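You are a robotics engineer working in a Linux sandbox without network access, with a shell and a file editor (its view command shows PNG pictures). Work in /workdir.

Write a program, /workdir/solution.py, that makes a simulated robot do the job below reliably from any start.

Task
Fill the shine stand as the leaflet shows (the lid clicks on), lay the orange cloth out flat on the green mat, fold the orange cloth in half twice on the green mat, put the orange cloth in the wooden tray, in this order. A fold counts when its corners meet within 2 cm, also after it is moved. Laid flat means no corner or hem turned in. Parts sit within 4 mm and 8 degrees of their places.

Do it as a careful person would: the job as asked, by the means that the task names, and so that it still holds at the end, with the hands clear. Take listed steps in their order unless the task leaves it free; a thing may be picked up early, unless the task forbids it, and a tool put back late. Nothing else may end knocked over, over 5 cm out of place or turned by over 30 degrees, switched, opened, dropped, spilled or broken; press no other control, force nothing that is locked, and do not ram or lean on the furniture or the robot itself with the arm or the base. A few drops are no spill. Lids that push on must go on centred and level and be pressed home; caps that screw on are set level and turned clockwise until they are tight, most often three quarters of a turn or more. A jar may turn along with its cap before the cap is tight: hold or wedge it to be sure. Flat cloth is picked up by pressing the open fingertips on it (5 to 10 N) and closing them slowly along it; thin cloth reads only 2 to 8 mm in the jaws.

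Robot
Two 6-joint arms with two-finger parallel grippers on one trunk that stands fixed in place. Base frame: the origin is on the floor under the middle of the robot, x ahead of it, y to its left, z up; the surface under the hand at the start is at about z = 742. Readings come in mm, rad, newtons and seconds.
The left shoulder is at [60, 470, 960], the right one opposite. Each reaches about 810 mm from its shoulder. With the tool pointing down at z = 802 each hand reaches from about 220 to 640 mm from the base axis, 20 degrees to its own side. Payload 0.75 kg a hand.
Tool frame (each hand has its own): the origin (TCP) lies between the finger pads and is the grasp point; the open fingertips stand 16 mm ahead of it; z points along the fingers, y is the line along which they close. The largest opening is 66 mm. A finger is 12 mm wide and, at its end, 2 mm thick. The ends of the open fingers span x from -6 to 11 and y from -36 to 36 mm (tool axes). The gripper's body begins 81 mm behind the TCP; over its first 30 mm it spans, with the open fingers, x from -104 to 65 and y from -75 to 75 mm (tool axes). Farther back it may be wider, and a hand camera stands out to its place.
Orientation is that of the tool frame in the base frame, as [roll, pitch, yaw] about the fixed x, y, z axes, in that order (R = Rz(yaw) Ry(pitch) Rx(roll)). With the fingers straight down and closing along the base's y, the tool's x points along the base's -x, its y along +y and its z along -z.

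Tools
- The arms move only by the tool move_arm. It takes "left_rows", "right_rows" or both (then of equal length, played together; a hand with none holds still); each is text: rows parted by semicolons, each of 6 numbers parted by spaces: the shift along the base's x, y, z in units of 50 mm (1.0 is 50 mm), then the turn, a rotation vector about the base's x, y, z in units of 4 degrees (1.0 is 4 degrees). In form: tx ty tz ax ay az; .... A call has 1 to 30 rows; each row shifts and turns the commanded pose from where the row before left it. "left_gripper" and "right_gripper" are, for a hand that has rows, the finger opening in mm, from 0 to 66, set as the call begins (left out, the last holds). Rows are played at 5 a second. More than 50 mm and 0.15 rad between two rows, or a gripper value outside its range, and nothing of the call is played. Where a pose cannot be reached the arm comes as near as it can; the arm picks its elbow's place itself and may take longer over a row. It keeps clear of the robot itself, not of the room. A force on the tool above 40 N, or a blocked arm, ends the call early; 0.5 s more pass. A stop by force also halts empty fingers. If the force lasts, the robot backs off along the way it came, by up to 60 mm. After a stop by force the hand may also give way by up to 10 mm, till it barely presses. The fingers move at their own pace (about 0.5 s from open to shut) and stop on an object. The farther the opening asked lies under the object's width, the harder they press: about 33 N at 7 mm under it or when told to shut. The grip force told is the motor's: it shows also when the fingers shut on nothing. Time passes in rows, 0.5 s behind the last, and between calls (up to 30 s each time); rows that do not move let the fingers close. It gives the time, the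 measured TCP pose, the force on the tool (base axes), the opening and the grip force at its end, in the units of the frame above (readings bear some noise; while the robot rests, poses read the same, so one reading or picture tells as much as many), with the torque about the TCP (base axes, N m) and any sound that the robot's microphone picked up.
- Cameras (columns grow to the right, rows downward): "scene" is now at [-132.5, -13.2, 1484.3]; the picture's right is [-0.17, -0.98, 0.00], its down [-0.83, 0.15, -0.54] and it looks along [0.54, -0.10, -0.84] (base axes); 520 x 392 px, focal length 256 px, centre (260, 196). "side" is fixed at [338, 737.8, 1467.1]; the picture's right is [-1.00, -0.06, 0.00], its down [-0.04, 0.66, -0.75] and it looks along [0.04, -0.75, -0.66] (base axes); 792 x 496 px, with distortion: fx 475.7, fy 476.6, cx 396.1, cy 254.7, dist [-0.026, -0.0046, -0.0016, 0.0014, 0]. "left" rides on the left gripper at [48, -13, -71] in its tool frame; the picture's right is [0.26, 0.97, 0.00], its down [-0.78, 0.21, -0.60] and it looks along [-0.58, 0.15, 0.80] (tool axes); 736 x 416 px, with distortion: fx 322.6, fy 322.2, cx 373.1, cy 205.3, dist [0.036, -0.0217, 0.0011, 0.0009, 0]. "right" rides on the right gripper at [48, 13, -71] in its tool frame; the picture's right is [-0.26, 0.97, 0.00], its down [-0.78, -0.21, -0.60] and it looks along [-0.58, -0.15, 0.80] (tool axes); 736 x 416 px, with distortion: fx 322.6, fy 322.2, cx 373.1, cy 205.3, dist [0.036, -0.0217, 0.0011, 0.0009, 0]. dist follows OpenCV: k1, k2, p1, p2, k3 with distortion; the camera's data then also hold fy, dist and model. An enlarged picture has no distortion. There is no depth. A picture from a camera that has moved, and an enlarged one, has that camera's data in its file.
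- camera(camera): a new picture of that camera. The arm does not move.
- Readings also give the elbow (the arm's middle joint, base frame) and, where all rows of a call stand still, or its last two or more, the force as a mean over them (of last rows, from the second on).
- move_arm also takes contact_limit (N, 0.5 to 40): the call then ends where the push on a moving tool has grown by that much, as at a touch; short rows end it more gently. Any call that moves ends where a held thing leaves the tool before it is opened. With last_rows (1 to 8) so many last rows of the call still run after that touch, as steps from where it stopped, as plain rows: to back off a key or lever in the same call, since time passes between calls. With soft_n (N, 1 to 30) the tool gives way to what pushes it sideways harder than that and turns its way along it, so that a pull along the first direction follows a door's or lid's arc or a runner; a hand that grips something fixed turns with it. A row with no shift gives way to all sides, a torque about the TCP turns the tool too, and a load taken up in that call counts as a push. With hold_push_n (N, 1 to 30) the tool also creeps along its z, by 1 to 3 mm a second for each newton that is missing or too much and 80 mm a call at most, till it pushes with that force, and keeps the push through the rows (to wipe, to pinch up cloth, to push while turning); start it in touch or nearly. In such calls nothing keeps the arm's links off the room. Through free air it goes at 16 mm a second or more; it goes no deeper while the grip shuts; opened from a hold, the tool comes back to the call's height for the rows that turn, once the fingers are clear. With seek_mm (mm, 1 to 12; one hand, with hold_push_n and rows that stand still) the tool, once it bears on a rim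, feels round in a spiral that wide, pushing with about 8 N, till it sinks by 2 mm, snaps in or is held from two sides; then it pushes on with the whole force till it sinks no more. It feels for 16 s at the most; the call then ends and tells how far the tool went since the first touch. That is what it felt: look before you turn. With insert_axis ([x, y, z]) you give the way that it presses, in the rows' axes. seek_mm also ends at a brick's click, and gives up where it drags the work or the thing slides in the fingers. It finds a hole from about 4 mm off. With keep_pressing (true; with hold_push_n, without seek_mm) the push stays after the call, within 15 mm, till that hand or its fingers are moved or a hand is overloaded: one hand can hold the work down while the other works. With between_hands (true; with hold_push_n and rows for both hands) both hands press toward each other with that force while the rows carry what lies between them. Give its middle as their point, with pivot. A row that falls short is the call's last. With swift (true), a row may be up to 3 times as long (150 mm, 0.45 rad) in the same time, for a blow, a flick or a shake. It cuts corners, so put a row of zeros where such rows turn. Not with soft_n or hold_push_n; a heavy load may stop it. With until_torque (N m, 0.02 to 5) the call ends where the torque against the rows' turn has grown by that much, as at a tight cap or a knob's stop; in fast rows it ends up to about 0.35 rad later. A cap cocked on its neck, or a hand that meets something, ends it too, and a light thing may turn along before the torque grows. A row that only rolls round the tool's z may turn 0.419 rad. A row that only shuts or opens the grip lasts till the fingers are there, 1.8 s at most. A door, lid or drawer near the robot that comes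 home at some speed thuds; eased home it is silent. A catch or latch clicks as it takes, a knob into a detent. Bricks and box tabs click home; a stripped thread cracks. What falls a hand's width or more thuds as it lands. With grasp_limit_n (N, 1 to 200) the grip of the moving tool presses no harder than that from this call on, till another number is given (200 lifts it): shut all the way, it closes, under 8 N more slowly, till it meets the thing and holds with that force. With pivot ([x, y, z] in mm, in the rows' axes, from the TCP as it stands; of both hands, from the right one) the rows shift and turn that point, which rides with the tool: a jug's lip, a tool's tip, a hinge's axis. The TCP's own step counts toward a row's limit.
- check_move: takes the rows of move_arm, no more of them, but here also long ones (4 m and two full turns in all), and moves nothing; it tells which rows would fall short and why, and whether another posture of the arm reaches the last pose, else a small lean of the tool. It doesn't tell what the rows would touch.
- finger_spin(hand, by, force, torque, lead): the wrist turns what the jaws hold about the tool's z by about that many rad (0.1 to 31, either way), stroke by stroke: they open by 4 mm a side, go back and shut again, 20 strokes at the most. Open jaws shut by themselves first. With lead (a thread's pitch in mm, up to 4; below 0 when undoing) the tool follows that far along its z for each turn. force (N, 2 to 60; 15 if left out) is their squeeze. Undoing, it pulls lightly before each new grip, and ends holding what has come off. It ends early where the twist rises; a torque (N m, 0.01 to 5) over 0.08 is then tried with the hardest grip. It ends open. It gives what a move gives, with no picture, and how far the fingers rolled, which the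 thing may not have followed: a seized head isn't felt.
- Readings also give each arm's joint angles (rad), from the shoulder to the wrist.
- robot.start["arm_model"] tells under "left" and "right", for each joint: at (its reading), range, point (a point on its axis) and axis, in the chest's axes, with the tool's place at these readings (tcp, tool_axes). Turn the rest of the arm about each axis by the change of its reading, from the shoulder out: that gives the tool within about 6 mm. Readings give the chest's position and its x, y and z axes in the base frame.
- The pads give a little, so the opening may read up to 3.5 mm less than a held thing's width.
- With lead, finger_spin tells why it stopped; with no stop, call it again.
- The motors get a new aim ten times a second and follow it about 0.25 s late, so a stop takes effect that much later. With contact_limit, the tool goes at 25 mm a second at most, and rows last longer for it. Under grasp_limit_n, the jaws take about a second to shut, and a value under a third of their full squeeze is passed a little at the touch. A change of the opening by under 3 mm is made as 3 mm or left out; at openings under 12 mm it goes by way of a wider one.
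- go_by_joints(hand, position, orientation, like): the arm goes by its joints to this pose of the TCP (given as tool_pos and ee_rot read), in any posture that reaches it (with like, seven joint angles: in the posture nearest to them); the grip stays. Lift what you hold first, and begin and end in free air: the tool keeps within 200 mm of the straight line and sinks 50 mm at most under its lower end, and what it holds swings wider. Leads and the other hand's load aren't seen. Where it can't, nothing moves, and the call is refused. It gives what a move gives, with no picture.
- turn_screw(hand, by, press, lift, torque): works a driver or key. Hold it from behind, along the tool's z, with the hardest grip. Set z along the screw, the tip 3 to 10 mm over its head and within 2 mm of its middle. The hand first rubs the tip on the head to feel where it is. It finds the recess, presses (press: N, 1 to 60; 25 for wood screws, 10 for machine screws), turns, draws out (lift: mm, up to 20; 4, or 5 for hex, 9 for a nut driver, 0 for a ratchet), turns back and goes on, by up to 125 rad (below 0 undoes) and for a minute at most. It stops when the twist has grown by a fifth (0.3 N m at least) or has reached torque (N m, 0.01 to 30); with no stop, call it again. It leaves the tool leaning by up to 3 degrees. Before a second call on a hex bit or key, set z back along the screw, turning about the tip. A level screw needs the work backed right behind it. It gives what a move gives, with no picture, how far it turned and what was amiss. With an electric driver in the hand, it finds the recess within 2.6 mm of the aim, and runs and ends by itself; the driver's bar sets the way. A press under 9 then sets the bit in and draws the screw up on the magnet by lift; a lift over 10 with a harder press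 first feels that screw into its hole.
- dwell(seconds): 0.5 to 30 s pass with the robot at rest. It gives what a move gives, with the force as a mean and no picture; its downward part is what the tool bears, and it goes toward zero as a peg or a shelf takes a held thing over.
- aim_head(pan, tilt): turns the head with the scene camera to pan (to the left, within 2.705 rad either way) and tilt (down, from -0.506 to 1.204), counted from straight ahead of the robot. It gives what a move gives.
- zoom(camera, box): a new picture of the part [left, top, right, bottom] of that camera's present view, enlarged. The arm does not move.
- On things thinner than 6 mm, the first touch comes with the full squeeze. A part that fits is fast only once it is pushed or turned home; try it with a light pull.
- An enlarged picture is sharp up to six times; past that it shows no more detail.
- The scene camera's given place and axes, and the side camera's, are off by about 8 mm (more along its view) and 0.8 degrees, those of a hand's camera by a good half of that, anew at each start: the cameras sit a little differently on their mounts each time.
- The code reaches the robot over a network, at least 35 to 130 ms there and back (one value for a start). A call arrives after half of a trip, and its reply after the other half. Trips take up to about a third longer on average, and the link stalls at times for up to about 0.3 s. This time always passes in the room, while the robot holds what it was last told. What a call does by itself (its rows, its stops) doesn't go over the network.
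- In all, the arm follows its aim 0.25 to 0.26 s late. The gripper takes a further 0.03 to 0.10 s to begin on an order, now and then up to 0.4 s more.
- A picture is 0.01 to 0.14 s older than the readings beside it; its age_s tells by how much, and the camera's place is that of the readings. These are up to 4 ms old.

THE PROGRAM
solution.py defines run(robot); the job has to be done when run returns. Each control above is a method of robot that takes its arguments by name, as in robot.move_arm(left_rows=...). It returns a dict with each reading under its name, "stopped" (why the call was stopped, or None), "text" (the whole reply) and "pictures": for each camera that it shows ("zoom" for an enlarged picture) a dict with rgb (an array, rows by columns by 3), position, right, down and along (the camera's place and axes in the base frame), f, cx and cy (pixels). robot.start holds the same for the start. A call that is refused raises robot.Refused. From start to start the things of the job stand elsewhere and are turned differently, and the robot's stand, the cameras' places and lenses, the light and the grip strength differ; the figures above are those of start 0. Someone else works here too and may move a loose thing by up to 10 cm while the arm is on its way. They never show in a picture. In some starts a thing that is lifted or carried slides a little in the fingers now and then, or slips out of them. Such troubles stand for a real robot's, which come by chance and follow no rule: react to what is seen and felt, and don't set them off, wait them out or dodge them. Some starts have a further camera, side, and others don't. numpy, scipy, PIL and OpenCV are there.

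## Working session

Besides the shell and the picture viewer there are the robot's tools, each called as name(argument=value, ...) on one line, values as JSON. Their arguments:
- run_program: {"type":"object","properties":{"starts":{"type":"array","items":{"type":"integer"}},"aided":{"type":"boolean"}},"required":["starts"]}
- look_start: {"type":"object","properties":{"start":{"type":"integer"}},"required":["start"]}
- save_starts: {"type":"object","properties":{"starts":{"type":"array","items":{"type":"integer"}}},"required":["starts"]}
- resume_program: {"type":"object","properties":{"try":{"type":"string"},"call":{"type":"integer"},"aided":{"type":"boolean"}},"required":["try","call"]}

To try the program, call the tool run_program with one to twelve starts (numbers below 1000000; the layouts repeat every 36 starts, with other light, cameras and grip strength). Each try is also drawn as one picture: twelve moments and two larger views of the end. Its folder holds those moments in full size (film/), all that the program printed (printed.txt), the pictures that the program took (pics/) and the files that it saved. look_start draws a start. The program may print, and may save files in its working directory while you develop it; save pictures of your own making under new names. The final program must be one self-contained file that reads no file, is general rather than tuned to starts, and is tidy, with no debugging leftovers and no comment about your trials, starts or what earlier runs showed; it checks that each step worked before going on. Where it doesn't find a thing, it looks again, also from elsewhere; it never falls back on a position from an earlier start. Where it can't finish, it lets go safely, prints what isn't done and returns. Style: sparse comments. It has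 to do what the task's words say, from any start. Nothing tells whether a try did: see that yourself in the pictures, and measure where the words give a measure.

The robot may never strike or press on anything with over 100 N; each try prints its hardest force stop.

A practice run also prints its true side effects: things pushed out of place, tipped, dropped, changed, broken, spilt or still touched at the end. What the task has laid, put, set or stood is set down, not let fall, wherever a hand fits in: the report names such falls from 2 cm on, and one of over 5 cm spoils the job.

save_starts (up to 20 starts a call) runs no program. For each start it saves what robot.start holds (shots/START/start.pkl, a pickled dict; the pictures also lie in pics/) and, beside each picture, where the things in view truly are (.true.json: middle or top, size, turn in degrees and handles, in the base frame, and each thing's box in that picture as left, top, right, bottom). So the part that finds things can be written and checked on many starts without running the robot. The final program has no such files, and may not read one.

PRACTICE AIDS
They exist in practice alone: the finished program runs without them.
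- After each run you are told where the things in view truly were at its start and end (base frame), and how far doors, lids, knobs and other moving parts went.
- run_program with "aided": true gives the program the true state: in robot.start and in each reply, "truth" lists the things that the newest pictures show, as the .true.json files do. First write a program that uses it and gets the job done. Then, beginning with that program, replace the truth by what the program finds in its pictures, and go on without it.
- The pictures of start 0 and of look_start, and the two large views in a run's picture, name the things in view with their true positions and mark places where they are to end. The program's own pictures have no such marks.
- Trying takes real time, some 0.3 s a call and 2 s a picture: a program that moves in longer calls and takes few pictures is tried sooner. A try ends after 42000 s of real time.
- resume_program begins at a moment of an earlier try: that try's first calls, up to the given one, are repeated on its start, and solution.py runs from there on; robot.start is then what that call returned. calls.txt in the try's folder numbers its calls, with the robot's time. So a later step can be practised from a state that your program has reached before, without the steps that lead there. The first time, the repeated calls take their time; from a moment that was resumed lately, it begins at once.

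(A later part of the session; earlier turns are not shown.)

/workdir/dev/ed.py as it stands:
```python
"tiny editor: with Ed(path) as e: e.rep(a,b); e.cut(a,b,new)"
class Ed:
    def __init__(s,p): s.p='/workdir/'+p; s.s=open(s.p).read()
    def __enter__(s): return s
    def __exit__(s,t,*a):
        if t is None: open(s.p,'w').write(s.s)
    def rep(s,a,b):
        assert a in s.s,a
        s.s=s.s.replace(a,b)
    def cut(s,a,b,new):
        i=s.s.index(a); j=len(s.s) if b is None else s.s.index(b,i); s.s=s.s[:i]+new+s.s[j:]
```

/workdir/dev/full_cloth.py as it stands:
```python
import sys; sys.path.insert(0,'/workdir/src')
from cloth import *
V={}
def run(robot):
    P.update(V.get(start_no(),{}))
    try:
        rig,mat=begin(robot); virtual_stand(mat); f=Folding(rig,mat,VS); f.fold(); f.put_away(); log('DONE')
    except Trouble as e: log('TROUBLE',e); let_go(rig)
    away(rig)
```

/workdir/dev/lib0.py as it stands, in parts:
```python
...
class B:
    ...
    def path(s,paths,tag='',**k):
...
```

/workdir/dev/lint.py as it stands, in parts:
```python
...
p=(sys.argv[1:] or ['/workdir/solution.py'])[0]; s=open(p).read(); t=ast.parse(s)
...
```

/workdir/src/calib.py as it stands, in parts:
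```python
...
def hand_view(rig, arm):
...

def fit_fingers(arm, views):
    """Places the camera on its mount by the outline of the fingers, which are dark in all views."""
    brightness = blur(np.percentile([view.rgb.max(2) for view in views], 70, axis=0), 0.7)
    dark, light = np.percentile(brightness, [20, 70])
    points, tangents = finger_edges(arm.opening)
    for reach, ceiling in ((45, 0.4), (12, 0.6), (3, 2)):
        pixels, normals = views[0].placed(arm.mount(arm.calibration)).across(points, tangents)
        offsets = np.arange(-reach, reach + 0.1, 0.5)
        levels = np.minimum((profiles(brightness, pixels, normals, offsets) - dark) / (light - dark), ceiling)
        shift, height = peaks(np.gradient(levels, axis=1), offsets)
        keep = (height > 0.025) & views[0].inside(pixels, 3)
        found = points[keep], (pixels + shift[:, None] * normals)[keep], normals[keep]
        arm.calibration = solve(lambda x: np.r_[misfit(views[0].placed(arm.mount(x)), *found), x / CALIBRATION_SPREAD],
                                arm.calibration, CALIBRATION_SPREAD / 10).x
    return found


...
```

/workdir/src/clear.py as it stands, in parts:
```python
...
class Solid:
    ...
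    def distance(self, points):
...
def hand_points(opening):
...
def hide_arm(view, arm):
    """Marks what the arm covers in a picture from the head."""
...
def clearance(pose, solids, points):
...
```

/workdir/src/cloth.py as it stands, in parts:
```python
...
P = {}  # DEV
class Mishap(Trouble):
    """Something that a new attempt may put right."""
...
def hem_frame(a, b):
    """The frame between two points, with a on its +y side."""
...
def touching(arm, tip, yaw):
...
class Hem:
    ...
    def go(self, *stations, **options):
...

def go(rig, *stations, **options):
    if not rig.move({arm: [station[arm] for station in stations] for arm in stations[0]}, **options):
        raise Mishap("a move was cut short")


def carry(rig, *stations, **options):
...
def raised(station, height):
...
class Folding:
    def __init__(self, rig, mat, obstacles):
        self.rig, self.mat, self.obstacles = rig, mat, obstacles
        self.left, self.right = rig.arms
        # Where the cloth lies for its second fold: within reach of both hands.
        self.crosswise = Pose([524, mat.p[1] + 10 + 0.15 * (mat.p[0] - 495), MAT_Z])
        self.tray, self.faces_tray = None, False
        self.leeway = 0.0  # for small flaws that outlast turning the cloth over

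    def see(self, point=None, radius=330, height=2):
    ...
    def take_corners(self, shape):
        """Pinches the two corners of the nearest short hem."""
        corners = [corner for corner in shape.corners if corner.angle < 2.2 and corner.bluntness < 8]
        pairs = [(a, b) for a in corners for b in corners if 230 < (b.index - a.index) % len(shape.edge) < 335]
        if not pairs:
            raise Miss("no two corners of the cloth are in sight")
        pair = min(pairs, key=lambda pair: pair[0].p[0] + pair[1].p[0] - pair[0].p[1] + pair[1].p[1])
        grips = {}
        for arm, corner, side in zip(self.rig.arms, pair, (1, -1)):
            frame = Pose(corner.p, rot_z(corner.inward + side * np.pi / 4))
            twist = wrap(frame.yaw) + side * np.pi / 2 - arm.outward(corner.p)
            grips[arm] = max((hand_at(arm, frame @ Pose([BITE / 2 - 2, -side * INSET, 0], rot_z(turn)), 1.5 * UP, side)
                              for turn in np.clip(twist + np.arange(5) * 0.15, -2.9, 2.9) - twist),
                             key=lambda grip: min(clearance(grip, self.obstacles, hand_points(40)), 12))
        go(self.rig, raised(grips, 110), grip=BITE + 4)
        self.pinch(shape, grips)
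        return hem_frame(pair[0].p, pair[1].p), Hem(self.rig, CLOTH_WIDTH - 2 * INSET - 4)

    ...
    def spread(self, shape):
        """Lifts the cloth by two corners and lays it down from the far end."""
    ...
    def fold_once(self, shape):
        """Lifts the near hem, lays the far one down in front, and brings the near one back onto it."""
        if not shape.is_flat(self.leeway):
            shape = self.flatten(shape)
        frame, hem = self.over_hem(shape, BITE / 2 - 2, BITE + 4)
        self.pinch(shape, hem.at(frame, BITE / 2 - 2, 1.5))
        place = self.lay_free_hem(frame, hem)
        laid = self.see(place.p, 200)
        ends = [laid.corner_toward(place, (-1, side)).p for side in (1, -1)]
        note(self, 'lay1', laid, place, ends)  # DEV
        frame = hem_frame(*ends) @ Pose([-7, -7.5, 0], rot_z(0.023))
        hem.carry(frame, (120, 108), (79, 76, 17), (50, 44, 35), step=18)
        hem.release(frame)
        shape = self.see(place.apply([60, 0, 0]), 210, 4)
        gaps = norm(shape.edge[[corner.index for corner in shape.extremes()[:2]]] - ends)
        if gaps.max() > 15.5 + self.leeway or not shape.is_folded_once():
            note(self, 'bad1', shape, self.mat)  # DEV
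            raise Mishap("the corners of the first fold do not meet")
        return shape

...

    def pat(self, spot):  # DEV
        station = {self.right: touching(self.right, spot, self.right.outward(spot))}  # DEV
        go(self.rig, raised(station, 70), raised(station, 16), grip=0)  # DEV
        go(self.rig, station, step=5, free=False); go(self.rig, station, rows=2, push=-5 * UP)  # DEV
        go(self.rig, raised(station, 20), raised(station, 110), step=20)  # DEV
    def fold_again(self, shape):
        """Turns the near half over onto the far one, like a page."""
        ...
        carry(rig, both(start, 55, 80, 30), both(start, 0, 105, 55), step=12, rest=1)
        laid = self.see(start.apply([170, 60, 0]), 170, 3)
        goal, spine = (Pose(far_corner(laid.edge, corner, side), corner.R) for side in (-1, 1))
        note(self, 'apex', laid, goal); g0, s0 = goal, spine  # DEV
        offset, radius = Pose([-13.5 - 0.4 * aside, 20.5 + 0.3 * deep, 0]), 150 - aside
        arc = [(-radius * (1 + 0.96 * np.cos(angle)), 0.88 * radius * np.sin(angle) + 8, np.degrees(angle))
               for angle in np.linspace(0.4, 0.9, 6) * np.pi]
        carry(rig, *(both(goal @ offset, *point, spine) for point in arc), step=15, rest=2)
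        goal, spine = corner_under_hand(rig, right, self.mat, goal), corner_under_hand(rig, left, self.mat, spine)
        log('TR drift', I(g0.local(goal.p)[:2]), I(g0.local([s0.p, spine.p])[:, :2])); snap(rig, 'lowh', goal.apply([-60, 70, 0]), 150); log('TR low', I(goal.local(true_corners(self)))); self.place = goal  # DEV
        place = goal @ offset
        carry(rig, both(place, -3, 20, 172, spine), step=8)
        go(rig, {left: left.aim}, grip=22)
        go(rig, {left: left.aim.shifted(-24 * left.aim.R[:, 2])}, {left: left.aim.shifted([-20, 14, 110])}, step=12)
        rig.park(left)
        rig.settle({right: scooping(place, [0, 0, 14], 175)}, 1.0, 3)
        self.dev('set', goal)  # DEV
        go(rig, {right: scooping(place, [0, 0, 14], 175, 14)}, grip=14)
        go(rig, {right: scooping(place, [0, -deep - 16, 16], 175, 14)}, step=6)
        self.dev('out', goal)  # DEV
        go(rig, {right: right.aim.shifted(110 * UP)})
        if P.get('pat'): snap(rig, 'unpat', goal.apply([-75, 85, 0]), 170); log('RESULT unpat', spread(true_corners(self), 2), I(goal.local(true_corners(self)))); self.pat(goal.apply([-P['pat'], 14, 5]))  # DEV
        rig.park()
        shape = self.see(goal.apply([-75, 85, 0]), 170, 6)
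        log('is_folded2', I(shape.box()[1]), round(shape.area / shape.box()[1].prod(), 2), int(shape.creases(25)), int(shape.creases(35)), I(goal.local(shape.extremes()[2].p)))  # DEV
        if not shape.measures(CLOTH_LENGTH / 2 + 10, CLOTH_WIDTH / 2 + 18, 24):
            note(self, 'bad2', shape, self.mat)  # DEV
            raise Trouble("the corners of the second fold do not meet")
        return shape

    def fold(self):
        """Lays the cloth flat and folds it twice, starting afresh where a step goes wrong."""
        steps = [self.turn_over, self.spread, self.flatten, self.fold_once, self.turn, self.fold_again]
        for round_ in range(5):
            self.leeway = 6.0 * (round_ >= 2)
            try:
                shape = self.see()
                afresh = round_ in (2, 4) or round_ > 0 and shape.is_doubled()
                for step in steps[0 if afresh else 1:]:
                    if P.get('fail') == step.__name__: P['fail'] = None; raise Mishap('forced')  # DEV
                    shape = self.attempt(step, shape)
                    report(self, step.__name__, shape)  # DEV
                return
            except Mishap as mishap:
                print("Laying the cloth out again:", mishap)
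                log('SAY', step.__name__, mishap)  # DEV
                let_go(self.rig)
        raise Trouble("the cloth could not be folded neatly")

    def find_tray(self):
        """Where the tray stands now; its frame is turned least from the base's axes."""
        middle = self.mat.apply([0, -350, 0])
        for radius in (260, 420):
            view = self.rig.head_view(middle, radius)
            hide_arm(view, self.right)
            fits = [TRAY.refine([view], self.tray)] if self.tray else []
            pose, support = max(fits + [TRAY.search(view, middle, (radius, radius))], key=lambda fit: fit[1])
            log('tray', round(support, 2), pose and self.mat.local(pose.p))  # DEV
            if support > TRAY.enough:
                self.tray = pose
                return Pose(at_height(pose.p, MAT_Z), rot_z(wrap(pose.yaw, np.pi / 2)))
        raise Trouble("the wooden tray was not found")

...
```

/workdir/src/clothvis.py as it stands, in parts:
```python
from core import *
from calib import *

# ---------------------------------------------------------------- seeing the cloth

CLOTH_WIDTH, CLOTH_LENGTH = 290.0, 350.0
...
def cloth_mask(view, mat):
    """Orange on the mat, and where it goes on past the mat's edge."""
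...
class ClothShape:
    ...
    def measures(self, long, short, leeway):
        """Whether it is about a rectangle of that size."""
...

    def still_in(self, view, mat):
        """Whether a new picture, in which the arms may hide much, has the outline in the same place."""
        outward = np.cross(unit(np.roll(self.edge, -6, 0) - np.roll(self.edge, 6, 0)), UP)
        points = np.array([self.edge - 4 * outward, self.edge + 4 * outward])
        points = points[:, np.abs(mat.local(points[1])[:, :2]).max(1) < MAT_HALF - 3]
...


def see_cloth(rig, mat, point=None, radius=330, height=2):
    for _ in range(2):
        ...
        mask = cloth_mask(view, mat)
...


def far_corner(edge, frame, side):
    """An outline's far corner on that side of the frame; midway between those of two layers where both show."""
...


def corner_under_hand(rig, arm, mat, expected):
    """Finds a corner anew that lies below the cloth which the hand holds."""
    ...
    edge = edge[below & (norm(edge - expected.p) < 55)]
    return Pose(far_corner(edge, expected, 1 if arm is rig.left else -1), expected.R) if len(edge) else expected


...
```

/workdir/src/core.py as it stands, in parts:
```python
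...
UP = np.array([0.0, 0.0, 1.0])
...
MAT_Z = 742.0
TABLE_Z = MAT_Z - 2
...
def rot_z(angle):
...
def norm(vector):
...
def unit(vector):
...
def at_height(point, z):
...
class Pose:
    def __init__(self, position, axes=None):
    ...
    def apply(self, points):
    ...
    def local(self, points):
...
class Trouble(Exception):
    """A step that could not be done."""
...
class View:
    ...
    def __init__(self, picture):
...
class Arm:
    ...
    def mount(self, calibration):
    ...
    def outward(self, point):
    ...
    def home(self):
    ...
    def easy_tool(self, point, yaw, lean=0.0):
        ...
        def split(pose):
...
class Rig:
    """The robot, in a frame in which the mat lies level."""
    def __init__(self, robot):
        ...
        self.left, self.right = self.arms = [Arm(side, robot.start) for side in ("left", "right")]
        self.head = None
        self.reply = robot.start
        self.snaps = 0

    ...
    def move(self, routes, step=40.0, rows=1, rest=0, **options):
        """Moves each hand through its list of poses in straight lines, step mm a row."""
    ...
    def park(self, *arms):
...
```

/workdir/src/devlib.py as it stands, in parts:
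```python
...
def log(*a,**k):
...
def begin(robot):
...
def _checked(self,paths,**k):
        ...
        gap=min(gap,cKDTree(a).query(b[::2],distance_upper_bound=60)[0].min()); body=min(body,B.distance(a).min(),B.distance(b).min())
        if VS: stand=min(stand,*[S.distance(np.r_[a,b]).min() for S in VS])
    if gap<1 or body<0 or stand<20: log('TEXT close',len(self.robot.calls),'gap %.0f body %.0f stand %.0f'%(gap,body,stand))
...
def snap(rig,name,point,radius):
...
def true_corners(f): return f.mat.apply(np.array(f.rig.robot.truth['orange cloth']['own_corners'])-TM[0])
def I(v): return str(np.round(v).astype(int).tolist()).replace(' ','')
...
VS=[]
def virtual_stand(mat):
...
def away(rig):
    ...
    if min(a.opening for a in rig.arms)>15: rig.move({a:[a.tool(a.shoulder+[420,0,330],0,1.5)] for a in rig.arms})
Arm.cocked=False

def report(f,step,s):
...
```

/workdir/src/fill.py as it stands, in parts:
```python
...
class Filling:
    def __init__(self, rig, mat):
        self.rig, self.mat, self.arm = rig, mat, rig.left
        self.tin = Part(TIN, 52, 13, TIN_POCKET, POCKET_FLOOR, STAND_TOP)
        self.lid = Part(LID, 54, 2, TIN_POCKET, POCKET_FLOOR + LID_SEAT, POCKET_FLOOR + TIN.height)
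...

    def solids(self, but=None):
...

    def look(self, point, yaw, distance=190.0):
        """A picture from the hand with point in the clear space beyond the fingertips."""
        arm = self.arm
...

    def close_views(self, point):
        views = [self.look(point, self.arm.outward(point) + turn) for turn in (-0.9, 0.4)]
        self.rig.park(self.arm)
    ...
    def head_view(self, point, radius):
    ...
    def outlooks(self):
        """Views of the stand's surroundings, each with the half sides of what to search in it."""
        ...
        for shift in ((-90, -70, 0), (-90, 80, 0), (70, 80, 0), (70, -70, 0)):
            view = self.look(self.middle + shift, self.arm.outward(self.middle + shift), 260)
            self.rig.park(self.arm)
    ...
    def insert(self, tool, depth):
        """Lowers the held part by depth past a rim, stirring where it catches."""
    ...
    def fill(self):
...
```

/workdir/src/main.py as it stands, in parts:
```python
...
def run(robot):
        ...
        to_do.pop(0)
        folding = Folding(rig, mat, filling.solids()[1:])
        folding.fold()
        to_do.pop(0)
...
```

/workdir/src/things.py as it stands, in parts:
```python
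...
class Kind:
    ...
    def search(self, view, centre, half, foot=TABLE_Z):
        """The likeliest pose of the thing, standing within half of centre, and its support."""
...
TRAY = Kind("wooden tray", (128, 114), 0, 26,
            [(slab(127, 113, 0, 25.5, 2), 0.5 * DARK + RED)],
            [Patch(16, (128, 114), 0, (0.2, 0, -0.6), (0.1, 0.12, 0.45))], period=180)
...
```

```bash
cd /workdir && ls runs | cut -c1-3 | uniq | tail -12 | xargs; for r in 076 077 078 079 080 081; do grep -H "TR drift" runs/${r}_*/log.txt | sed 's/runs.//; s/.log.txt:TR drift//'; done | python3 -c "
import sys,numpy as np
G=[];S=[]
for l in sys.stdin:
    w=l.split(); g=eval(w[1]); s=np.array(eval(w[2])); G.append(g); S.append(s[1]-s[0]); print(w[0],g,(s[1]-s[0]).tolist(),end=' | ')
print(); print(np.median(G,0),np.std(G,0),np.median(S,0),np.std(S,0))
"; python3 dev/rep.py 080 | cut -c1-330
```

```text
070 071 072 073 074 075 076 077 078 079 080 081
72:  z2 e202  0.99  z2 e208  1.0  F1 9 (0,-4,2|-1,-9,0)  turn 5,0  up 4,4 S140[-9,7,0]  held [25,25] 3,4 2.5  drift [-14,-6] [[17,166],[17,163]]  F2 16 (5,3|-7,5|-1,-3|-5,7)  jaw 3.2  END 14 dy 13,4,8  !DONE  stand 99
73:  z2 e178  0.98  !SAY flatten the cloth does not lie flat  z2 e178  0.99  !SAY flatten the cloth does not lie flat  turn_over 131,-18  z16 e190  1.0  !SAY flatten the cloth does not lie flat  z16 e185  1.0  !SAY flatten the cloth does not lie flat  turn_over -104,-20  z12 e180  1.0  !SAY flatten the cloth does not lie flat  !
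77:  z2 e208  0.99  z2 e211  1.0  F1 9 (4,-1,2|-6,-6,0)  turn 1,6  up 1,8 S141[-11,7,0]  held [25,20] 1,7 2.5  drift [-15,-6] [[18,168],[20,165]]  F2 15 (0,-3|-5,8|-2,-3|-5,5)  jaw 3.1  END 14 dy 3,-4,1  !DONE  stand 99
78:  z2 e200  0.98  z2 e205  0.99  F1 9 (0,-2,2|-3,-7,0)  turn 2,0  up 2,2 S139[-12,8,0]  held [24,19] 1,7 2.5  drift [-25,-7] [[7,167],[14,163]]  F2 14 (-2,-4|-5,6|-1,-4|-6,2)  jaw 3.1  END 16 dy 9,1,6  !DONE  stand 99
79:  !TROUBLE the dauber was not found  stand 99
80:  z1 e204  1.0  z1 e207  1.0  F1 8 (6,-3,2|0,-7,1)  turn 5,5  up 4,8 S144[-8,6,0]  held [24,17] 4,8 2.3  drift [-20,-5] [[9,170],[17,166]]  F2 15 (-2,-3|-10,2|-4,-5|-6,8)  jaw 3.2  END 15 dy 4,-4,2  !DONE  stand 99
81:  z3 e204  0.99  z3 e209  1.0  F1 10 (3,-2,2|-2,-10,0)  turn 4,3  up 3,5 S143[-11,5,0]  held [25,19] 3,6 2.4  drift [-18,-7] [[12,168],[15,165]]  F2 15 (1,-2|-6,6|-2,-4|-6,6)  jaw 3.5  END 13 dy 10,1,6  !DONE  stand 99
84:  z4 e206  0.98  z2 e218  1.0  F1 22 (0,-2,3|-21,-4,-2)  turn 1,-3  up 0,-4 S143[-11,2,0]  held [26,7] 2,-7 2.5  held [32,18] 2,-6 2.5  drift [-12,-5] [[10,173],[10,177]]  F2 26 (8,7|3,23|3,-2|1,1)  jaw 3.2  END 25 dy 10,4,5  !DONE  stand 99
85:  !STOPPED 95 stopped in row 13 (left hand): the held thing left the tool  !SAY spread the pinch missed  z2 e199  0.99  z2 e208  1.0  F1 8 (4,-3,2|-6,-4,0)  turn 3,4  up 2,5 S140[-11,7,0]  held [23,17] 1,7 2.1  drift [-22,-6] [[10,168],[13,164]]  F2 15 (-2,-3|-3,8|-1,-3|-3,6)  jaw 3.1  END 16 dy 5,-1,4  !DONE  stand 99
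86:  z3 e189  0.99  z3 e192  0.99  F1 10 (-1,-8,0|-1,-10,0)  turn 8,-3  up 8,-1 S139[-11,7,0]  held [20,17] 7,3 2.5  drift [-23,-6] [[4,171],[9,166]]  F2 18 (-3,-1|-10,4|-3,-3|-12,3)  jaw 3.2  END 11 dy 8,0,6  !DONE  stand 99
87:  z2 e203  0.99  z2 e205  1.0  F1 6 (0,-5,2|-2,-5,0)  turn 5,0  up 5,5 S138[-12,9,0]  held [27,22] 3,6 2.5  drift [-17,-6] [[14,166],[14,163]]  F2 20 (6,-1|-5,5|-1,-4|-2,4)  jaw 3.0  END 16 dy 7,0,5  !DONE  stand 99
88:  z5 e202  0.99  z5 e209  1.0  F1 9 (7,-3,2|-2,-5,0)  turn 3,8  up 2,8 S141[-12,7,0]  held [26,19] 1,7 2.4  drift [-22,-7] [[12,167],[16,163]]  F2 20 (0,-3|-4,6|-1,-3|-3,1)  jaw 3.2  END 16 dy 5,0,2  !DONE  stand 99Traceback (most recent call last):
  File "<string>", line 5, in <module>
    w=l.split(); g=eval(w[1]); s=np.array(eval(w[2])); G.append(g); S.append(s[1]-s[0]); print(w[0],g,(s[1]-s[0]).tolist(),end=' | ')
                                                                             ~^^^
IndexError: too many indices for array: array is 0-dimensional, but 1 were indexed
```

```bash
cd /workdir && for r in 077 078 079 080 081; do grep -H "TR drift" runs/${r}_*/log.txt | sed 's/runs.//; s/.log.txt:TR drift//'; done | python3 -c "
import sys,numpy as np
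G=[];S=[]
for l in sys.stdin:
    w=l.split(); g=eval(w[1]); s=np.array(eval(w[2]))
    if s.ndim<2: continue
    G.append(g); S.append(s[1]-s[0]); print(w[0],g,(s[1]-s[0]).tolist(),end=' | ')
print(); print(np.median(G,0),np.std(G,0),np.median(S,0),np.std(S,0))
"; grep -h "TEXT close" runs/080_*/log.txt | awk '{print $NF}' | sort -n | head -5 | xargs;  grep -h "TEXT close" runs/080_*/log.txt | awk '{print $5}' | sort -n | head -15 | xargs; python3 dev/rep.py 081 | cut -c1-400
```

```text
079_start0 [-17, -7] [5, -6] | 079_start1 [-18, -6] [2, -7] | 079_start10 [-18, -7] [2, -8] | 079_start12 [-18, -8] [0, -2] | 079_start16 [-21, -7] [2, -7] | 079_start17 [-21, -4] [5, -3] | 079_start2 [-18, -6] [1, -6] | 079_start5 [-18, -6] [1, -6] | 079_start7 [-21, -6] [10, -2] | 079_start8 [-16, -4] [5, -2] | 080_start72 [-14, -6] [0, -3] | 080_start77 [-15, -6] [2, -3] | 080_start78 [-25, -7] [7, -4] | 080_start80 [-20, -5] [8, -4] | 080_start81 [-18, -7] [3, -3] | 080_start84 [-12, -5] [0, 4] | 080_start85 [-22, -6] [3, -4] | 080_start86 [-23, -6] [5, -5] | 080_start87 [-17, -6] [0, -3] | 080_start88 [-22, -7] [4, -4] | 081_start109 [-24, -6] [7, -6] | 081_start115 [-19, -7] [3, -2] | 081_start116 [-18, -6] [5, -5] | 081_start120 [-22, -7] [4, -3] | 081_start121 [-21, -6] [7, -5] | 081_start156 [-15, -5] [4, -2] | 081_start74 [-19, -6] [-29, 45] | 081_start75 [-14, -5] [5, -3] | 081_start76 [-20, -7] [4, -4] | 081_start82 [-24, -7] [5, -8] | 081_start83 [-27, -5] [10, -5] | 081_start89 [-19, -5] [3, -6] | 
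[-19.  -6.] [3.37268439 0.93332403] [ 4. -4.] [6.31149435 8.83861379]
999 999 999 999 999
26 34 34 999 999 999 999 999 999 999 999
74:  z2 e199  0.99  z2 e204  1.0  F1 9 (5,-6,2|1,-8,1)  turn 6,6  up 5,9 S143[-7,6,0]  held [29,22] 4,6 2.3  drift [-19,-6] [[13,165],[-16,210]]  !TEXT 308 right hand out of reach, approached as far as the arm can: ro  !SAY fold_again a move was cut short  !TEXT 310 right hand out of reach, approached as far as the arm can: ro  z8 e175  0.3  !SAY flatten the cloth does not lie flat  !STOPPED 338 s
75:  z2 e204  0.98  z2 e207  0.99  F1 8 (6,-3,2|-3,-7,0)  turn 4,6  up 3,8 S144[-8,7,0]  held [28,23] 2,11 2.2  drift [-14,-5] [[18,169],[23,166]]  F2 16 (-2,-1|-7,4|-2,-4|-4,8)  jaw 3.0  END 17 dy 6,-2,2  !DONE  stand 99
76:  z2 e201  0.98  z2 e205  0.99  F1 8 (2,-4,2|2,-7,2)  turn 5,2  up 4,6 S139[-11,9,0]  held [26,19] 3,7 2.3  drift [-20,-7] [[12,166],[16,162]]  !TEXT 305 right hand out of reach, approached as far as the arm can: ro  !SAY fold_again a move was cut short  !TEXT 307 right hand out of reach, approached as far as the arm can: ro  z15 e176  0.25  !SAY flatten the cloth does not lie flat  turn_over 4
82:  z2 e203  0.99  z2 e206  0.99  F1 9 (6,-2,2|-2,-9,0)  turn 4,6  up 3,6 S143[-11,7,0]  held [24,20] 3,7 2.5  drift [-24,-7] [[9,168],[14,160]]  !TEXT 269 right hand out of reach, approached as far as the arm can: ro  !SAY fold_again a move was cut short  !TEXT 271 right hand out of reach, approached as far as the arm can: ro  !STOPPED 286 stopped in row 21 (right hand): the held thing left the 
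83:  z2 e200  0.99  z2 e208  1.0  F1 7 (5,-4,2|-3,-5,0)  turn 4,5  up 2,7 S143[-11,8,0]  held [23,18] 2,8 2.3  drift [-27,-5] [[5,170],[15,165]]  !TEXT 273 right hand out of reach, approached as far as the arm can: ro  !SAY fold_again a move was cut short  !TEXT 275 right hand out of reach, approached as far as the arm can: ro  !STOPPED 290 stopped in row 13 (left hand): the held thing left the to
89:  z2 e203  0.99  z2 e205  0.99  F1 7 (5,-3,3|-2,-6,0)  turn 3,7  up 2,7 S140[-13,9,0]  held [26,20] 3,7 2.4  drift [-19,-5] [[8,169],[11,163]]  !TEXT 278 right hand out of reach, approached as far as the arm can: ro  !SAY fold_again a move was cut short  !TEXT 280 right hand out of reach, approached as far as the arm can: ro  z10 e164  0.31  !SAY flatten the cloth does not lie flat  !SAY turn_o
109:  z2 e190  0.97  z2 e200  0.99  F1 8 (7,-3,2|0,-6,0)  turn 5,6  up 4,7 S142[-12,7,0]  held [26,18] 4,6 2.2  drift [-24,-6] [[7,167],[14,161]]  !TEXT 269 right hand out of reach, approached as far as the arm can: ro  !SAY fold_again a move was cut short  !TEXT 271 right hand out of reach, approached as far as the arm can: ro  z11 e85  0.26  !SAY flatten the cloth does not lie flat  !STOPPED 307
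115:  z1 e178  0.99  z1 e185  1.0  F1 13 (7,-3,3|-11,-5,0)  turn 4,7  up 2,8 S140[-10,6,0]  held [23,18] 1,12 2.2  drift [-19,-7] [[13,168],[16,166]]  !TEXT 270 right hand out of reach, approached as far as the arm can: ro  !SAY fold_again a move was cut short  !TEXT 272 right hand out of reach, approached as far as the arm can: ro  z22 e133  0.24  !SAY flatten the cloth does not lie flat  turn_ov
116:  z3 e204  0.99  z2 e210  1.0  F1 8 (4,-4,2|-3,-6,0)  turn 4,4  up 3,7 S141[-10,6,0]  held [26,19] 0,9 2.5  drift [-18,-6] [[15,167],[20,162]]  !TEXT 272 right hand out of reach, approached as far as the arm can: ro  !SAY fold_again a move was cut short  !TEXT 274 right hand out of reach, approached as far as the arm can: ro  !TEXT 282 left hand out of reach, approached as far as the arm can: 
120:  z2 e209  0.99  z2 e209  0.99  F1 10 (7,-3,2|-7,-6,-2)  turn 4,8  up 3,8 S144[-9,4,0]  held [25,17] 2,4 2.6  drift [-22,-7] [[12,165],[16,162]]  F2 19 (-4,-7|-5,10|-3,-3|-6,0)  jaw 3.5  END 20 dy 3,-4,2  !DONE  stand 99
121:  z2 e200  0.99  z1 e203  1.0  F1 7 (3,-6,2|-3,-4,0)  turn 5,4  up 5,6 S143[-10,6,0]  held [25,19] 3,8 2.3  drift [-21,-6] [[9,170],[16,165]]  !TEXT 283 right hand out of reach, approached as far as the arm can: ro  !SAY fold_again a move was cut short  !TEXT 285 right hand out of reach, approached as far as the arm can: ro  z1 e145  0.31  !SAY flatten the cloth does not lie flat  !TEXT 310 le
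156:  z2 e204  0.96  !SAY flatten the cloth does not lie flat  z1 e206  0.99  z1 e209  1.0  F1 9 (-1,-7,0|-4,-8,0)  turn 7,-2  up 6,-1 S138[-11,7,0]  held [26,25] 5,-1 2.5  drift [-15,-5] [[11,168],[15,166]]  F2 17 (4,1|-6,8|-1,-4|-10,-1)  jaw 3.4  END 22 dy 14,7,6  !DONE  stand 99
```

```bash
cd /workdir && cp -r src /tmp/src_bak_081 && PYTHONPATH=dev python3 - <<'E'
from ed import Ed
with Ed('src/cloth.py') as e:
    e.rep('''    def pat(self, spot):  # DEV
        station = {self.right: touching(self.right, spot, self.right.outward(spot))}  # DEV
        go(self.rig, raised(station, 70), raised(station, 16), grip=0)  # DEV
        go(self.rig, station, step=5, free=False); go(self.rig, station, rows=2, push=-5 * UP)  # DEV
        go(self.rig, raised(station, 20), raised(station, 110), step=20)  # DEV
''','')
    e.rep('''        if P.get('pat'): snap(rig, 'unpat', goal.apply([-75, 85, 0]), 170); log('RESULT unpat', spread(true_corners(self), 2), I(goal.local(true_corners(self)))); self.pat(goal.apply([-P['pat'], 14, 5]))  # DEV
''','')
    e.rep('''        frame = hem_frame(*ends) @ Pose([-7, -7.5, 0], rot_z(0.023))
''','''        frame = hem_frame(*ends) @ Pose([-5.5, -7.5, 0], rot_z(np.interp(self.mat.p[0], [500, 545], [0.047, 0.055])))
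''')
    e.rep('''        pairs = [(a, b) for a in corners for b in corners if 230 < (b.index - a.index) % len(shape.edge) < 335]
''','''        pairs = [(a, b) for a in corners for b in corners if 230 < (b.index - a.index) % len(shape.edge) < 335
                 and norm(a.p - b.p) > 170 and unit(a.p - b.p)[1] > 0.35]
''')
    e.rep('''def go(rig, *stations, **options):
    if not rig.move(''','''def go(rig, *stations, **options):
    for arm, pose in (place for station in stations for place in station.items()):
        if clearance(pose, rig.obstacles, hand_points(40)) < -3:
            raise Mishap("something is in the way of the %s hand" % arm.side)
    if not rig.move(''')
    e.rep('''    def __init__(self, rig, mat, obstacles):
        self.rig, self.mat, self.obstacles = rig, mat, obstacles
''','''    def __init__(self, rig, mat):
        self.rig, self.mat = rig, mat
''')
    e.rep('''clearance(grip, self.obstacles, hand_points(40)), 12))
''','''clearance(grip, self.rig.obstacles, hand_points(40)), 12))
''')
    e.rep('''        goal, spine = corner_under_hand(rig, right, self.mat, goal), corner_under_hand(rig, left, self.mat, spine)
''','''        # The lower half is drawn along a little.
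        goal = corner_under_hand(rig, right, self.mat, goal @ Pose([-19, -6, 0]))
        spine = corner_under_hand(rig, left, self.mat, spine @ Pose([4, -4, 0]))
''')
    e.rep('''        if not shape.measures(CLOTH_LENGTH / 2 + 10, CLOTH_WIDTH / 2 + 18, 24):
''','''        if not shape.is_folded_twice():
''')
    e.rep('''        for round_ in range(5):
            self.leeway = 6.0 * (round_ >= 2)
            try:
                shape = self.see()
''','''        step = None
        for round_ in range(5):
            self.leeway = 6.0 * (round_ >= 2)
            try:
                shape = self.see()
                if step == self.fold_again and shape.is_folded_twice():
                    return
''')
with Ed('src/clothvis.py') as e:
    e.rep('''    def still_in(self''','''    def is_folded_twice(self):
        return self.measures(CLOTH_LENGTH / 2 + 10, CLOTH_WIDTH / 2 + 18, 24)

    def still_in(self''')
    e.rep('''    return Pose(far_corner(edge, expected, 1 if arm is rig.left else -1), expected.R) if len(edge) else expected
''','''    found = far_corner(edge, expected, 1 if arm is rig.left else -1) if len(edge) else expected.p
    return Pose(found, expected.R) if norm(found - expected.p) < 20 else expected
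''')
with Ed('src/core.py') as e:
    e.rep('''        self.head = None
''','''        self.head, self.obstacles = None, []
''')
with Ed('src/main.py') as e:
    e.rep('''        folding = Folding(rig, mat, filling.solids()[1:])
''','''        rig.obstacles = filling.solids()[1:]
        folding = Folding(rig, mat)
''')
E
grep -n "Folding(" -r dev/full_cloth.py dev/dry.py; grep -h "TEXT close" runs/07[6-9]_*/log.txt | awk '{print $NF}' | sort -n | head -8 | xargs
```

```text
dev/full_cloth.py:7:        rig,mat=begin(robot); virtual_stand(mat); f=Folding(rig,mat,VS); f.fold(); f.put_away(); log('DONE')
dev/dry.py:42:    return Folding(rig,mat,VS)
-13 -13 -13 -12 -12 -11 -11 -11
```

```bash
cd /workdir && for r in 076 077 078 079; do echo $r $(for d in runs/${r}_*; do grep -h "TEXT close" $d/log.txt | awk '{print $NF}' | sort -n | head -1; done | xargs); done; sed -i 's/f=Folding(rig,mat,VS)/rig.obstacles=VS; f=Folding(rig,mat)/' dev/full_cloth.py; sed -i 's/return Folding(rig,mat,VS)/rig.obstacles=VS; return Folding(rig,mat)/' dev/dry.py; cd tmp;  python3 ../dev/dry.py "mx=[440,495,545],my=[-100,-205]" | grep -v "right singular 0...$" | cut -c1-200
```

```text
076 7 12 -0 33 27 10 31 8 6 24 19 15
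077 -11 -1 -2 -7 -4 -2 -13 -6
078 -13 -6 3 -4 -10 5 -5 -12 -2 -8 -13 -7
079 -1 -1 4 16 12 -0 9 13 -1 8
MAT 440 -100
line  500  gap 8
MAT 440 -205
line  393  right singular 0.20  right step 0.43
line  406  stand 24  solid 2 at [479,23,853] tool [-38,-76,-112] tip [448,-111,783]
line  412  left j2 margin 0.03  stand 23  solid 0 at [399,17,777] tool [-110,-24,-81] tip [461,-120,764]
line  413  left j2 margin 0.03  stand 23  solid 0 at [399,17,777] tool [-110,-24,-81] tip [461,-120,764]
line  414  left j2 margin 0.03  stand 20  solid 2 at [463,15,910] tool [-38,-76,-78] tip [441,-106,874]
MAT 495 -100
MAT 495 -205
line  393  right singular 0.20  right step 0.42
MAT 545 -100
MAT 545 -205
line  393  right singular 0.20  right step 0.41
```

```bash
cd /workdir && PYTHONPATH=dev python3 - <<'E'
from ed import Ed
with Ed('src/calib.py') as e:
    e.rep('''def fit_fingers(arm, views):''','''def look_from_hand(rig, arm, point, turn=0.0, distance=190.0):
    """A picture from the empty hand with point in the clear space beyond the fingertips."""
    yaw = arm.outward(point) + turn
    pose = arm.easy_tool(point + distance * UP, yaw)
    for _ in range(4):
        camera = pose @ arm.mount(arm.calibration)
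        pose = arm.easy_tool(pose.p + point - camera.apply(distance * unit([0, -0.25, 1])), yaw)
        pose = arm.easy_tool(at_height(pose.p, max(pose.p[2], TABLE_Z + 145)), yaw)
    rig.move({arm: [pose]}, grip=66, rest=3)
    return hand_view(rig, arm)


def fit_fingers(arm, views):''')
with Ed('src/fill.py') as e:
    e.cut('''    def look(self, point, yaw, distance=190.0):''','''    def close_views(self, point):''','')
    e.rep('''[self.look(point, self.arm.outward(point) + turn) for turn in (-0.9, 0.4)]''','''[look_from_hand(self.rig, self.arm, point, turn) for turn in (-0.9, 0.4)]''')
    e.rep('''self.look(self.middle + shift, self.arm.outward(self.middle + shift), 260)''','''look_from_hand(self.rig, self.arm, self.middle + shift, distance=260)''')
with Ed('src/clothvis.py') as e:
    e.cut('''def see_cloth(rig, mat''','''def far_corner(''','''def outlooks(rig, point, radius):
    """Views of a place from the head, and then from the right hand if that is idle."""
    arm = rig.right
    for view in (rig.head_view(point, radius + more) for more in (0, 160)):
        hide_arm(view, arm)
        yield view
    if norm(arm.aim.p - arm.home.p) < 10:
        view = look_from_hand(rig, arm, point, distance=380)
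        rig.park(arm)
        yield view


def see_cloth(rig, mat, point=None, radius=330, height=2):
    for view in outlooks(rig, mat.p - [25, 0, 0] if point is None else point, radius):
        mask = cloth_mask(view, mat)
        if mask is not None:
            return ClothShape(view, mask, MAT_Z + height)
    raise Trouble("the cloth was not found on the mat")


''')
    e.rep('''from calib import *
''','''from calib import *
from clear import *
''')
with Ed('src/cloth.py') as e:
    e.rep('''        for radius in (260, 420):
            view = self.rig.head_view(middle, radius)
            hide_arm(view, self.right)
''','''        for view, radius in zip(outlooks(self.rig, middle, 260), (260, 420, 420)):
''')
    e.rep('''raise Trouble("the wooden tray was not found")''','''raise Mishap("the wooden tray was not found")''')
with Ed('src/devlib.py') as e:
    e.rep('''        if VS: stand=min(stand,*[S.distance(np.r_[a,b]).min() for S in VS])''','''        if VS or self.obstacles: stand=min(stand,*[S.distance(np.r_[a,b]).min() for S in VS or self.obstacles])''')
    e.rep('''Arm.cocked=False
''','''Arm.cocked=False; Rig.obstacles=[]
''')
E
sed -n '/def close_views/,/def locate/p' src/fill.py; sed -n '/def find_tray/,/def slide/p' src/cloth.py; python3 dev/build.py /tmp/s.py && python3 dev/lint.py /tmp/s.py; wc /tmp/s.py
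```

```text
    def close_views(self, point):
        views = [look_from_hand(self.rig, self.arm, point, turn) for turn in (-0.9, 0.4)]
        self.rig.park(self.arm)
        return views

    def head_view(self, point, radius):
        view = self.rig.head_view(point, radius)
        hide_arm(view, self.arm)
        return view

    def outlooks(self):
        """Views of the stand's surroundings, each with the half sides of what to search in it."""
        yield self.head_view(self.middle + 20 * UP, 330), (260, 280)
        yield self.head_view(self.middle + 20 * UP, 450), (330, 400)
        for shift in ((-90, -70, 0), (-90, 80, 0), (70, 80, 0), (70, -70, 0)):
            view = look_from_hand(self.rig, self.arm, self.middle + shift, distance=260)
            self.rig.park(self.arm)
            yield view, (330, 400)

    def locate(self, part, view, half):
    def find_tray(self):
        """Where the tray stands now; its frame is turned least from the base's axes."""
        middle = self.mat.apply([0, -350, 0])
        for view, radius in zip(outlooks(self.rig, middle, 260), (260, 420, 420)):
            fits = [TRAY.refine([view], self.tray)] if self.tray else []
            pose, support = max(fits + [TRAY.search(view, middle, (radius, radius))], key=lambda fit: fit[1])
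            log('tray', round(support, 2), pose and self.mat.local(pose.p))  # DEV
            if support > TRAY.enough:
                self.tray = pose
                return Pose(at_height(pose.p, MAT_Z), rot_z(wrap(pose.yaw, np.pi / 2)))
        raise Mishap("the wooden tray was not found")

    def slide(self, shape, start, goal):
undefined set() lines 2029
 2029 11933 98863 /tmp/s.py
```

```bash
cd /workdir && cat > solution.py <<'E'
import sys; sys.path.insert(0,'/workdir/src')
from cloth import *
def run(robot):
    rig,mat=begin(robot); virtual_stand(mat); rig.obstacles=VS; f=Folding(rig,mat)
    for k,view in enumerate(outlooks(rig,mat.p-[25,0,0],330)):
        m=cloth_mask(view,mat); s=ClothShape(view,m); log('cloth',k,int(s.area),I(mat.local([c.p for c in s.corners])[:,:2])); cv2.imwrite('v_c%d.png'%k,view.rgb[...,::-1])
    log(I(mat.local(true_corners(f))))
    mid=mat.apply([0,-350,0])
    for k,view in enumerate(outlooks(rig,mid,260)):
        p,s=TRAY.search(view,mid,(420,420)); log('tray',k,round(s,2),p and mat.local(p.p)); cv2.imwrite('v_t%d.png'%k,view.rgb[...,::-1])
    away(rig)
E
```

```text
(no output)
```

run_program(starts=[1,12], aided=true)

```text
start 1: the program ran to its end; ended at 13 s after 12 calls; force stops 0; side effects: none; picture: runs/082_start1/film.png
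truly, at the start (base frame, mm): small wax tin middle [241.0, 160.0, 754.0], turned 138.0 degrees; white lotion bottle middle [260.0, 334.0, 775.0], turned 57.0 degrees; red shine brush middle [347.0, 161.0, 756.0], turned 128.0 degrees; dauber middle [355.0, 330.0, 797.0], turned -90.0 degrees; blue tin lid middle [252.0, 263.0, 745.0], turned 96.0 degrees; orange cloth middle [457.0, -59.0, 753.0], its own corners [[545.0, 43.0, 744.0], [607.0, -102.0, 743.0], [417.0, -199.0, 743.0], [280.0, 29.0, 743.0]], 52% lying open; green mat top [445.0, -100.0, 742.0], turned -90.0 degrees; wooden tray top [415.0, -450.0, 745.0], turned -90.0 degrees; cork filler middle [410.0, 450.0, 762.0], turned 0.0 degrees; steel shank middle [305.0, 450.0, 762.0], turned 0.0 degrees; dark heel lift middle [410.0, 541.0, 763.0], turned -90.0 degrees; steel toe plate middle [516.0, 538.0, 761.0], turned -90.0 degrees; pale heel lift middle [305.0, 541.0, 763.0], turned -90.0 degrees; pale heel lift middle [410.0, 636.0, 763.0], turned -90.0 degrees; ribbed top piece middle [515.0, 636.0, 763.0], turned -90.0 degrees; dark heel lift middle [305.0, 636.0, 763.0], turned -90.0 degrees
truly, at the end (base frame, mm): small wax tin middle [241.0, 160.0, 754.0], turned 138.0 degrees; white lotion bottle middle [260.0, 334.0, 775.0], turned 57.0 degrees; red shine brush middle [347.0, 161.0, 756.0], turned 128.0 degrees; dauber middle [355.0, 330.0, 797.0], turned -90.0 degrees; blue tin lid middle [252.0, 263.0, 745.0], turned 96.0 degrees; orange cloth middle [457.0, -59.0, 753.0], its own corners [[545.0, 43.0, 744.0], [607.0, -102.0, 743.0], [417.0, -199.0, 743.0], [280.0, 29.0, 743.0]], 52% lying open; green mat top [445.0, -100.0, 742.0], turned -90.0 degrees; wooden tray top [415.0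, -450.0, 745.0], turned -90.0 degrees

start 12: the program ran to its end; ended at 14 s after 12 calls; force stops 0; side effects: none; picture: runs/082_start12/film.png
truly, at the start (base frame, mm): small wax tin middle [349.0, 92.0, 754.0], turned -71.0 degrees; white lotion bottle middle [372.0, 274.0, 775.0], turned 178.0 degrees; red shine brush middle [445.0, 120.0, 755.0], turned -109.0 degrees; dauber middle [455.0, 230.0, 797.0], turned -90.0 degrees; blue tin lid middle [451.0, 293.0, 745.0], turned 69.0 degrees; orange cloth middle [505.0, -187.0, 753.0], its own corners [[593.0, -87.0, 744.0], [657.0, -232.0, 743.0], [455.0, -328.0, 743.0], [330.0, -96.0, 743.0]], 52% lying open; green mat top [545.0, -200.0, 742.0], turned -90.0 degrees; wooden tray top [515.0, -550.0, 745.0], turned -90.0 degrees; wooden tray middle [515.0, -550.0, 753.0], turned -90.0 degrees; steel shank middle [405.0, 350.0, 762.0], turned 0.0 degrees
truly, at the end (base frame, mm): small wax tin middle [349.0, 92.0, 754.0], turned -71.0 degrees; white lotion bottle middle [372.0, 274.0, 775.0], turned 178.0 degrees; red shine brush middle [445.0, 120.0, 755.0], turned -109.0 degrees; dauber middle [455.0, 230.0, 797.0], turned -90.0 degrees; blue tin lid middle [451.0, 293.0, 745.0], turned 69.0 degrees; orange cloth middle [505.0, -187.0, 753.0], its own corners [[593.0, -87.0, 744.0], [657.0, -232.0, 743.0], [455.0, -328.0, 743.0], [330.0, -96.0, 743.0]], 52% lying open; green mat top [545.0, -200.0, 742.0], turned -90.0 degrees; wooden tray top [515.0, -550.0, 745.0], turned -90.0 degrees
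```

```bash
cd /workdir && tail -n 20 runs/082_*/log.txt && python3 dev/mont.py 2 640 runs/082_*/v_c2.png runs/082_*/v_t2.png
```

```text
==> runs/082_start1/log.txt <==
cloth 0 53094 [[100,143],[-166,129],[-28,-99],[123,-42],[161,-2]]
cloth 1 52946 [[158,114],[100,143],[-165,128],[-28,-99],[160,-1]]
[[100,143,2],[162,-2,1],[-28,-99,1],[-165,129,1]]
tray 0 1.0 [ -29.9 -349.9   -2. ]
tray 1 1.0 [ -29.7 -350.1   -2. ]

==> runs/082_start12/log.txt <==
cloth 0 53292 [[48,113],[-215,105],[-91,-127],[73,-75],[109,-34]]
cloth 1 52941 [[48,113],[-215,104],[-91,-126],[72,-75],[107,-35]]
[[48,113,2],[112,-32,1],[-90,-128,1],[-215,104,1]]
tray 0 1.0 [ -30.2 -349.5   -2. ]
tray 1 1.0 [ -30.1 -349.8   -2. ]Traceback (most recent call last):
  File "/workdir/dev/mont.py", line 15, in <module>
    mont([cv2.imread(f)[...,::-1] for f in fs],'/workdir/tmp/v.png',int(sys.argv[1]),int(sys.argv[2]),[f.split('runs/')[-1].replace('/pics','').replace('_start','s')[:-4] for f in fs])
    ~~~~^^^^^^^^^^^^^^^^^^^^^^^^^^^^^^^^^^^^^^^^^^^^^^^^^^^^^^^^^^^^^^^^^^^^^^^^^^^^^^^^^^^^^^^^^^^^^^^^^^^^^^^^^^^^^^^^^^^^^^^^^^^^^^^^^^^^^^^^^^^^^^^^^^^^^^^^^^^^^^^^^^^^^^^^^^^^^^^^
  File "/workdir/dev/mont.py", line 5, in mont
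    h=max(i.shape[0] for i in ims); rows=-(-len(ims)//cols)
ValueError: max() iterable argument is empty
```

View /workdir/tmp/v.png

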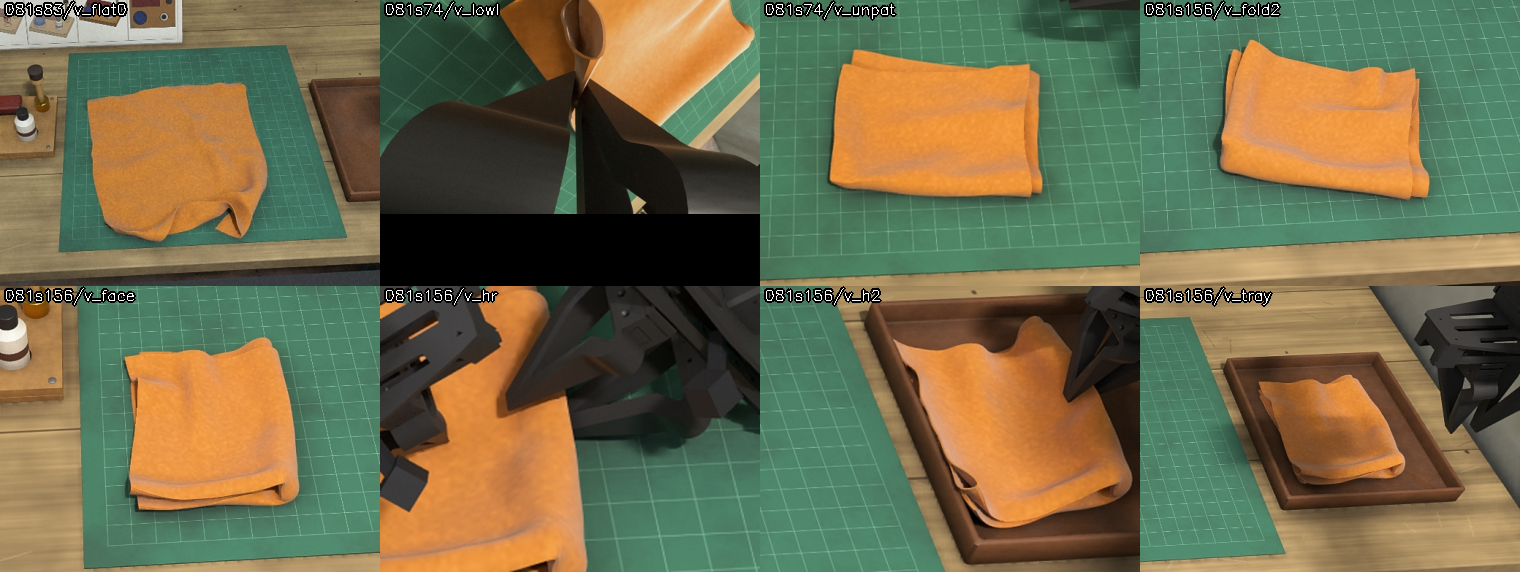

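```bash
cd /workdir && sed -i 's/if norm(arm.aim.p - arm.home.p) < 10:/if norm(arm.aim.p - arm.home.p) < 40:/' src/clothvis.py && sed -i 's/f=Folding(rig,mat)$/f=Folding(rig,mat); rig.park()/' solution.py && grep -n "park" solution.py && grep -n "arm.home.p" src/clothvis.py
```

```text
4:    rig,mat=begin(robot); virtual_stand(mat); rig.obstacles=VS; f=Folding(rig,mat); rig.park()
148:    if norm(arm.aim.p - arm.home.p) < 40:
```

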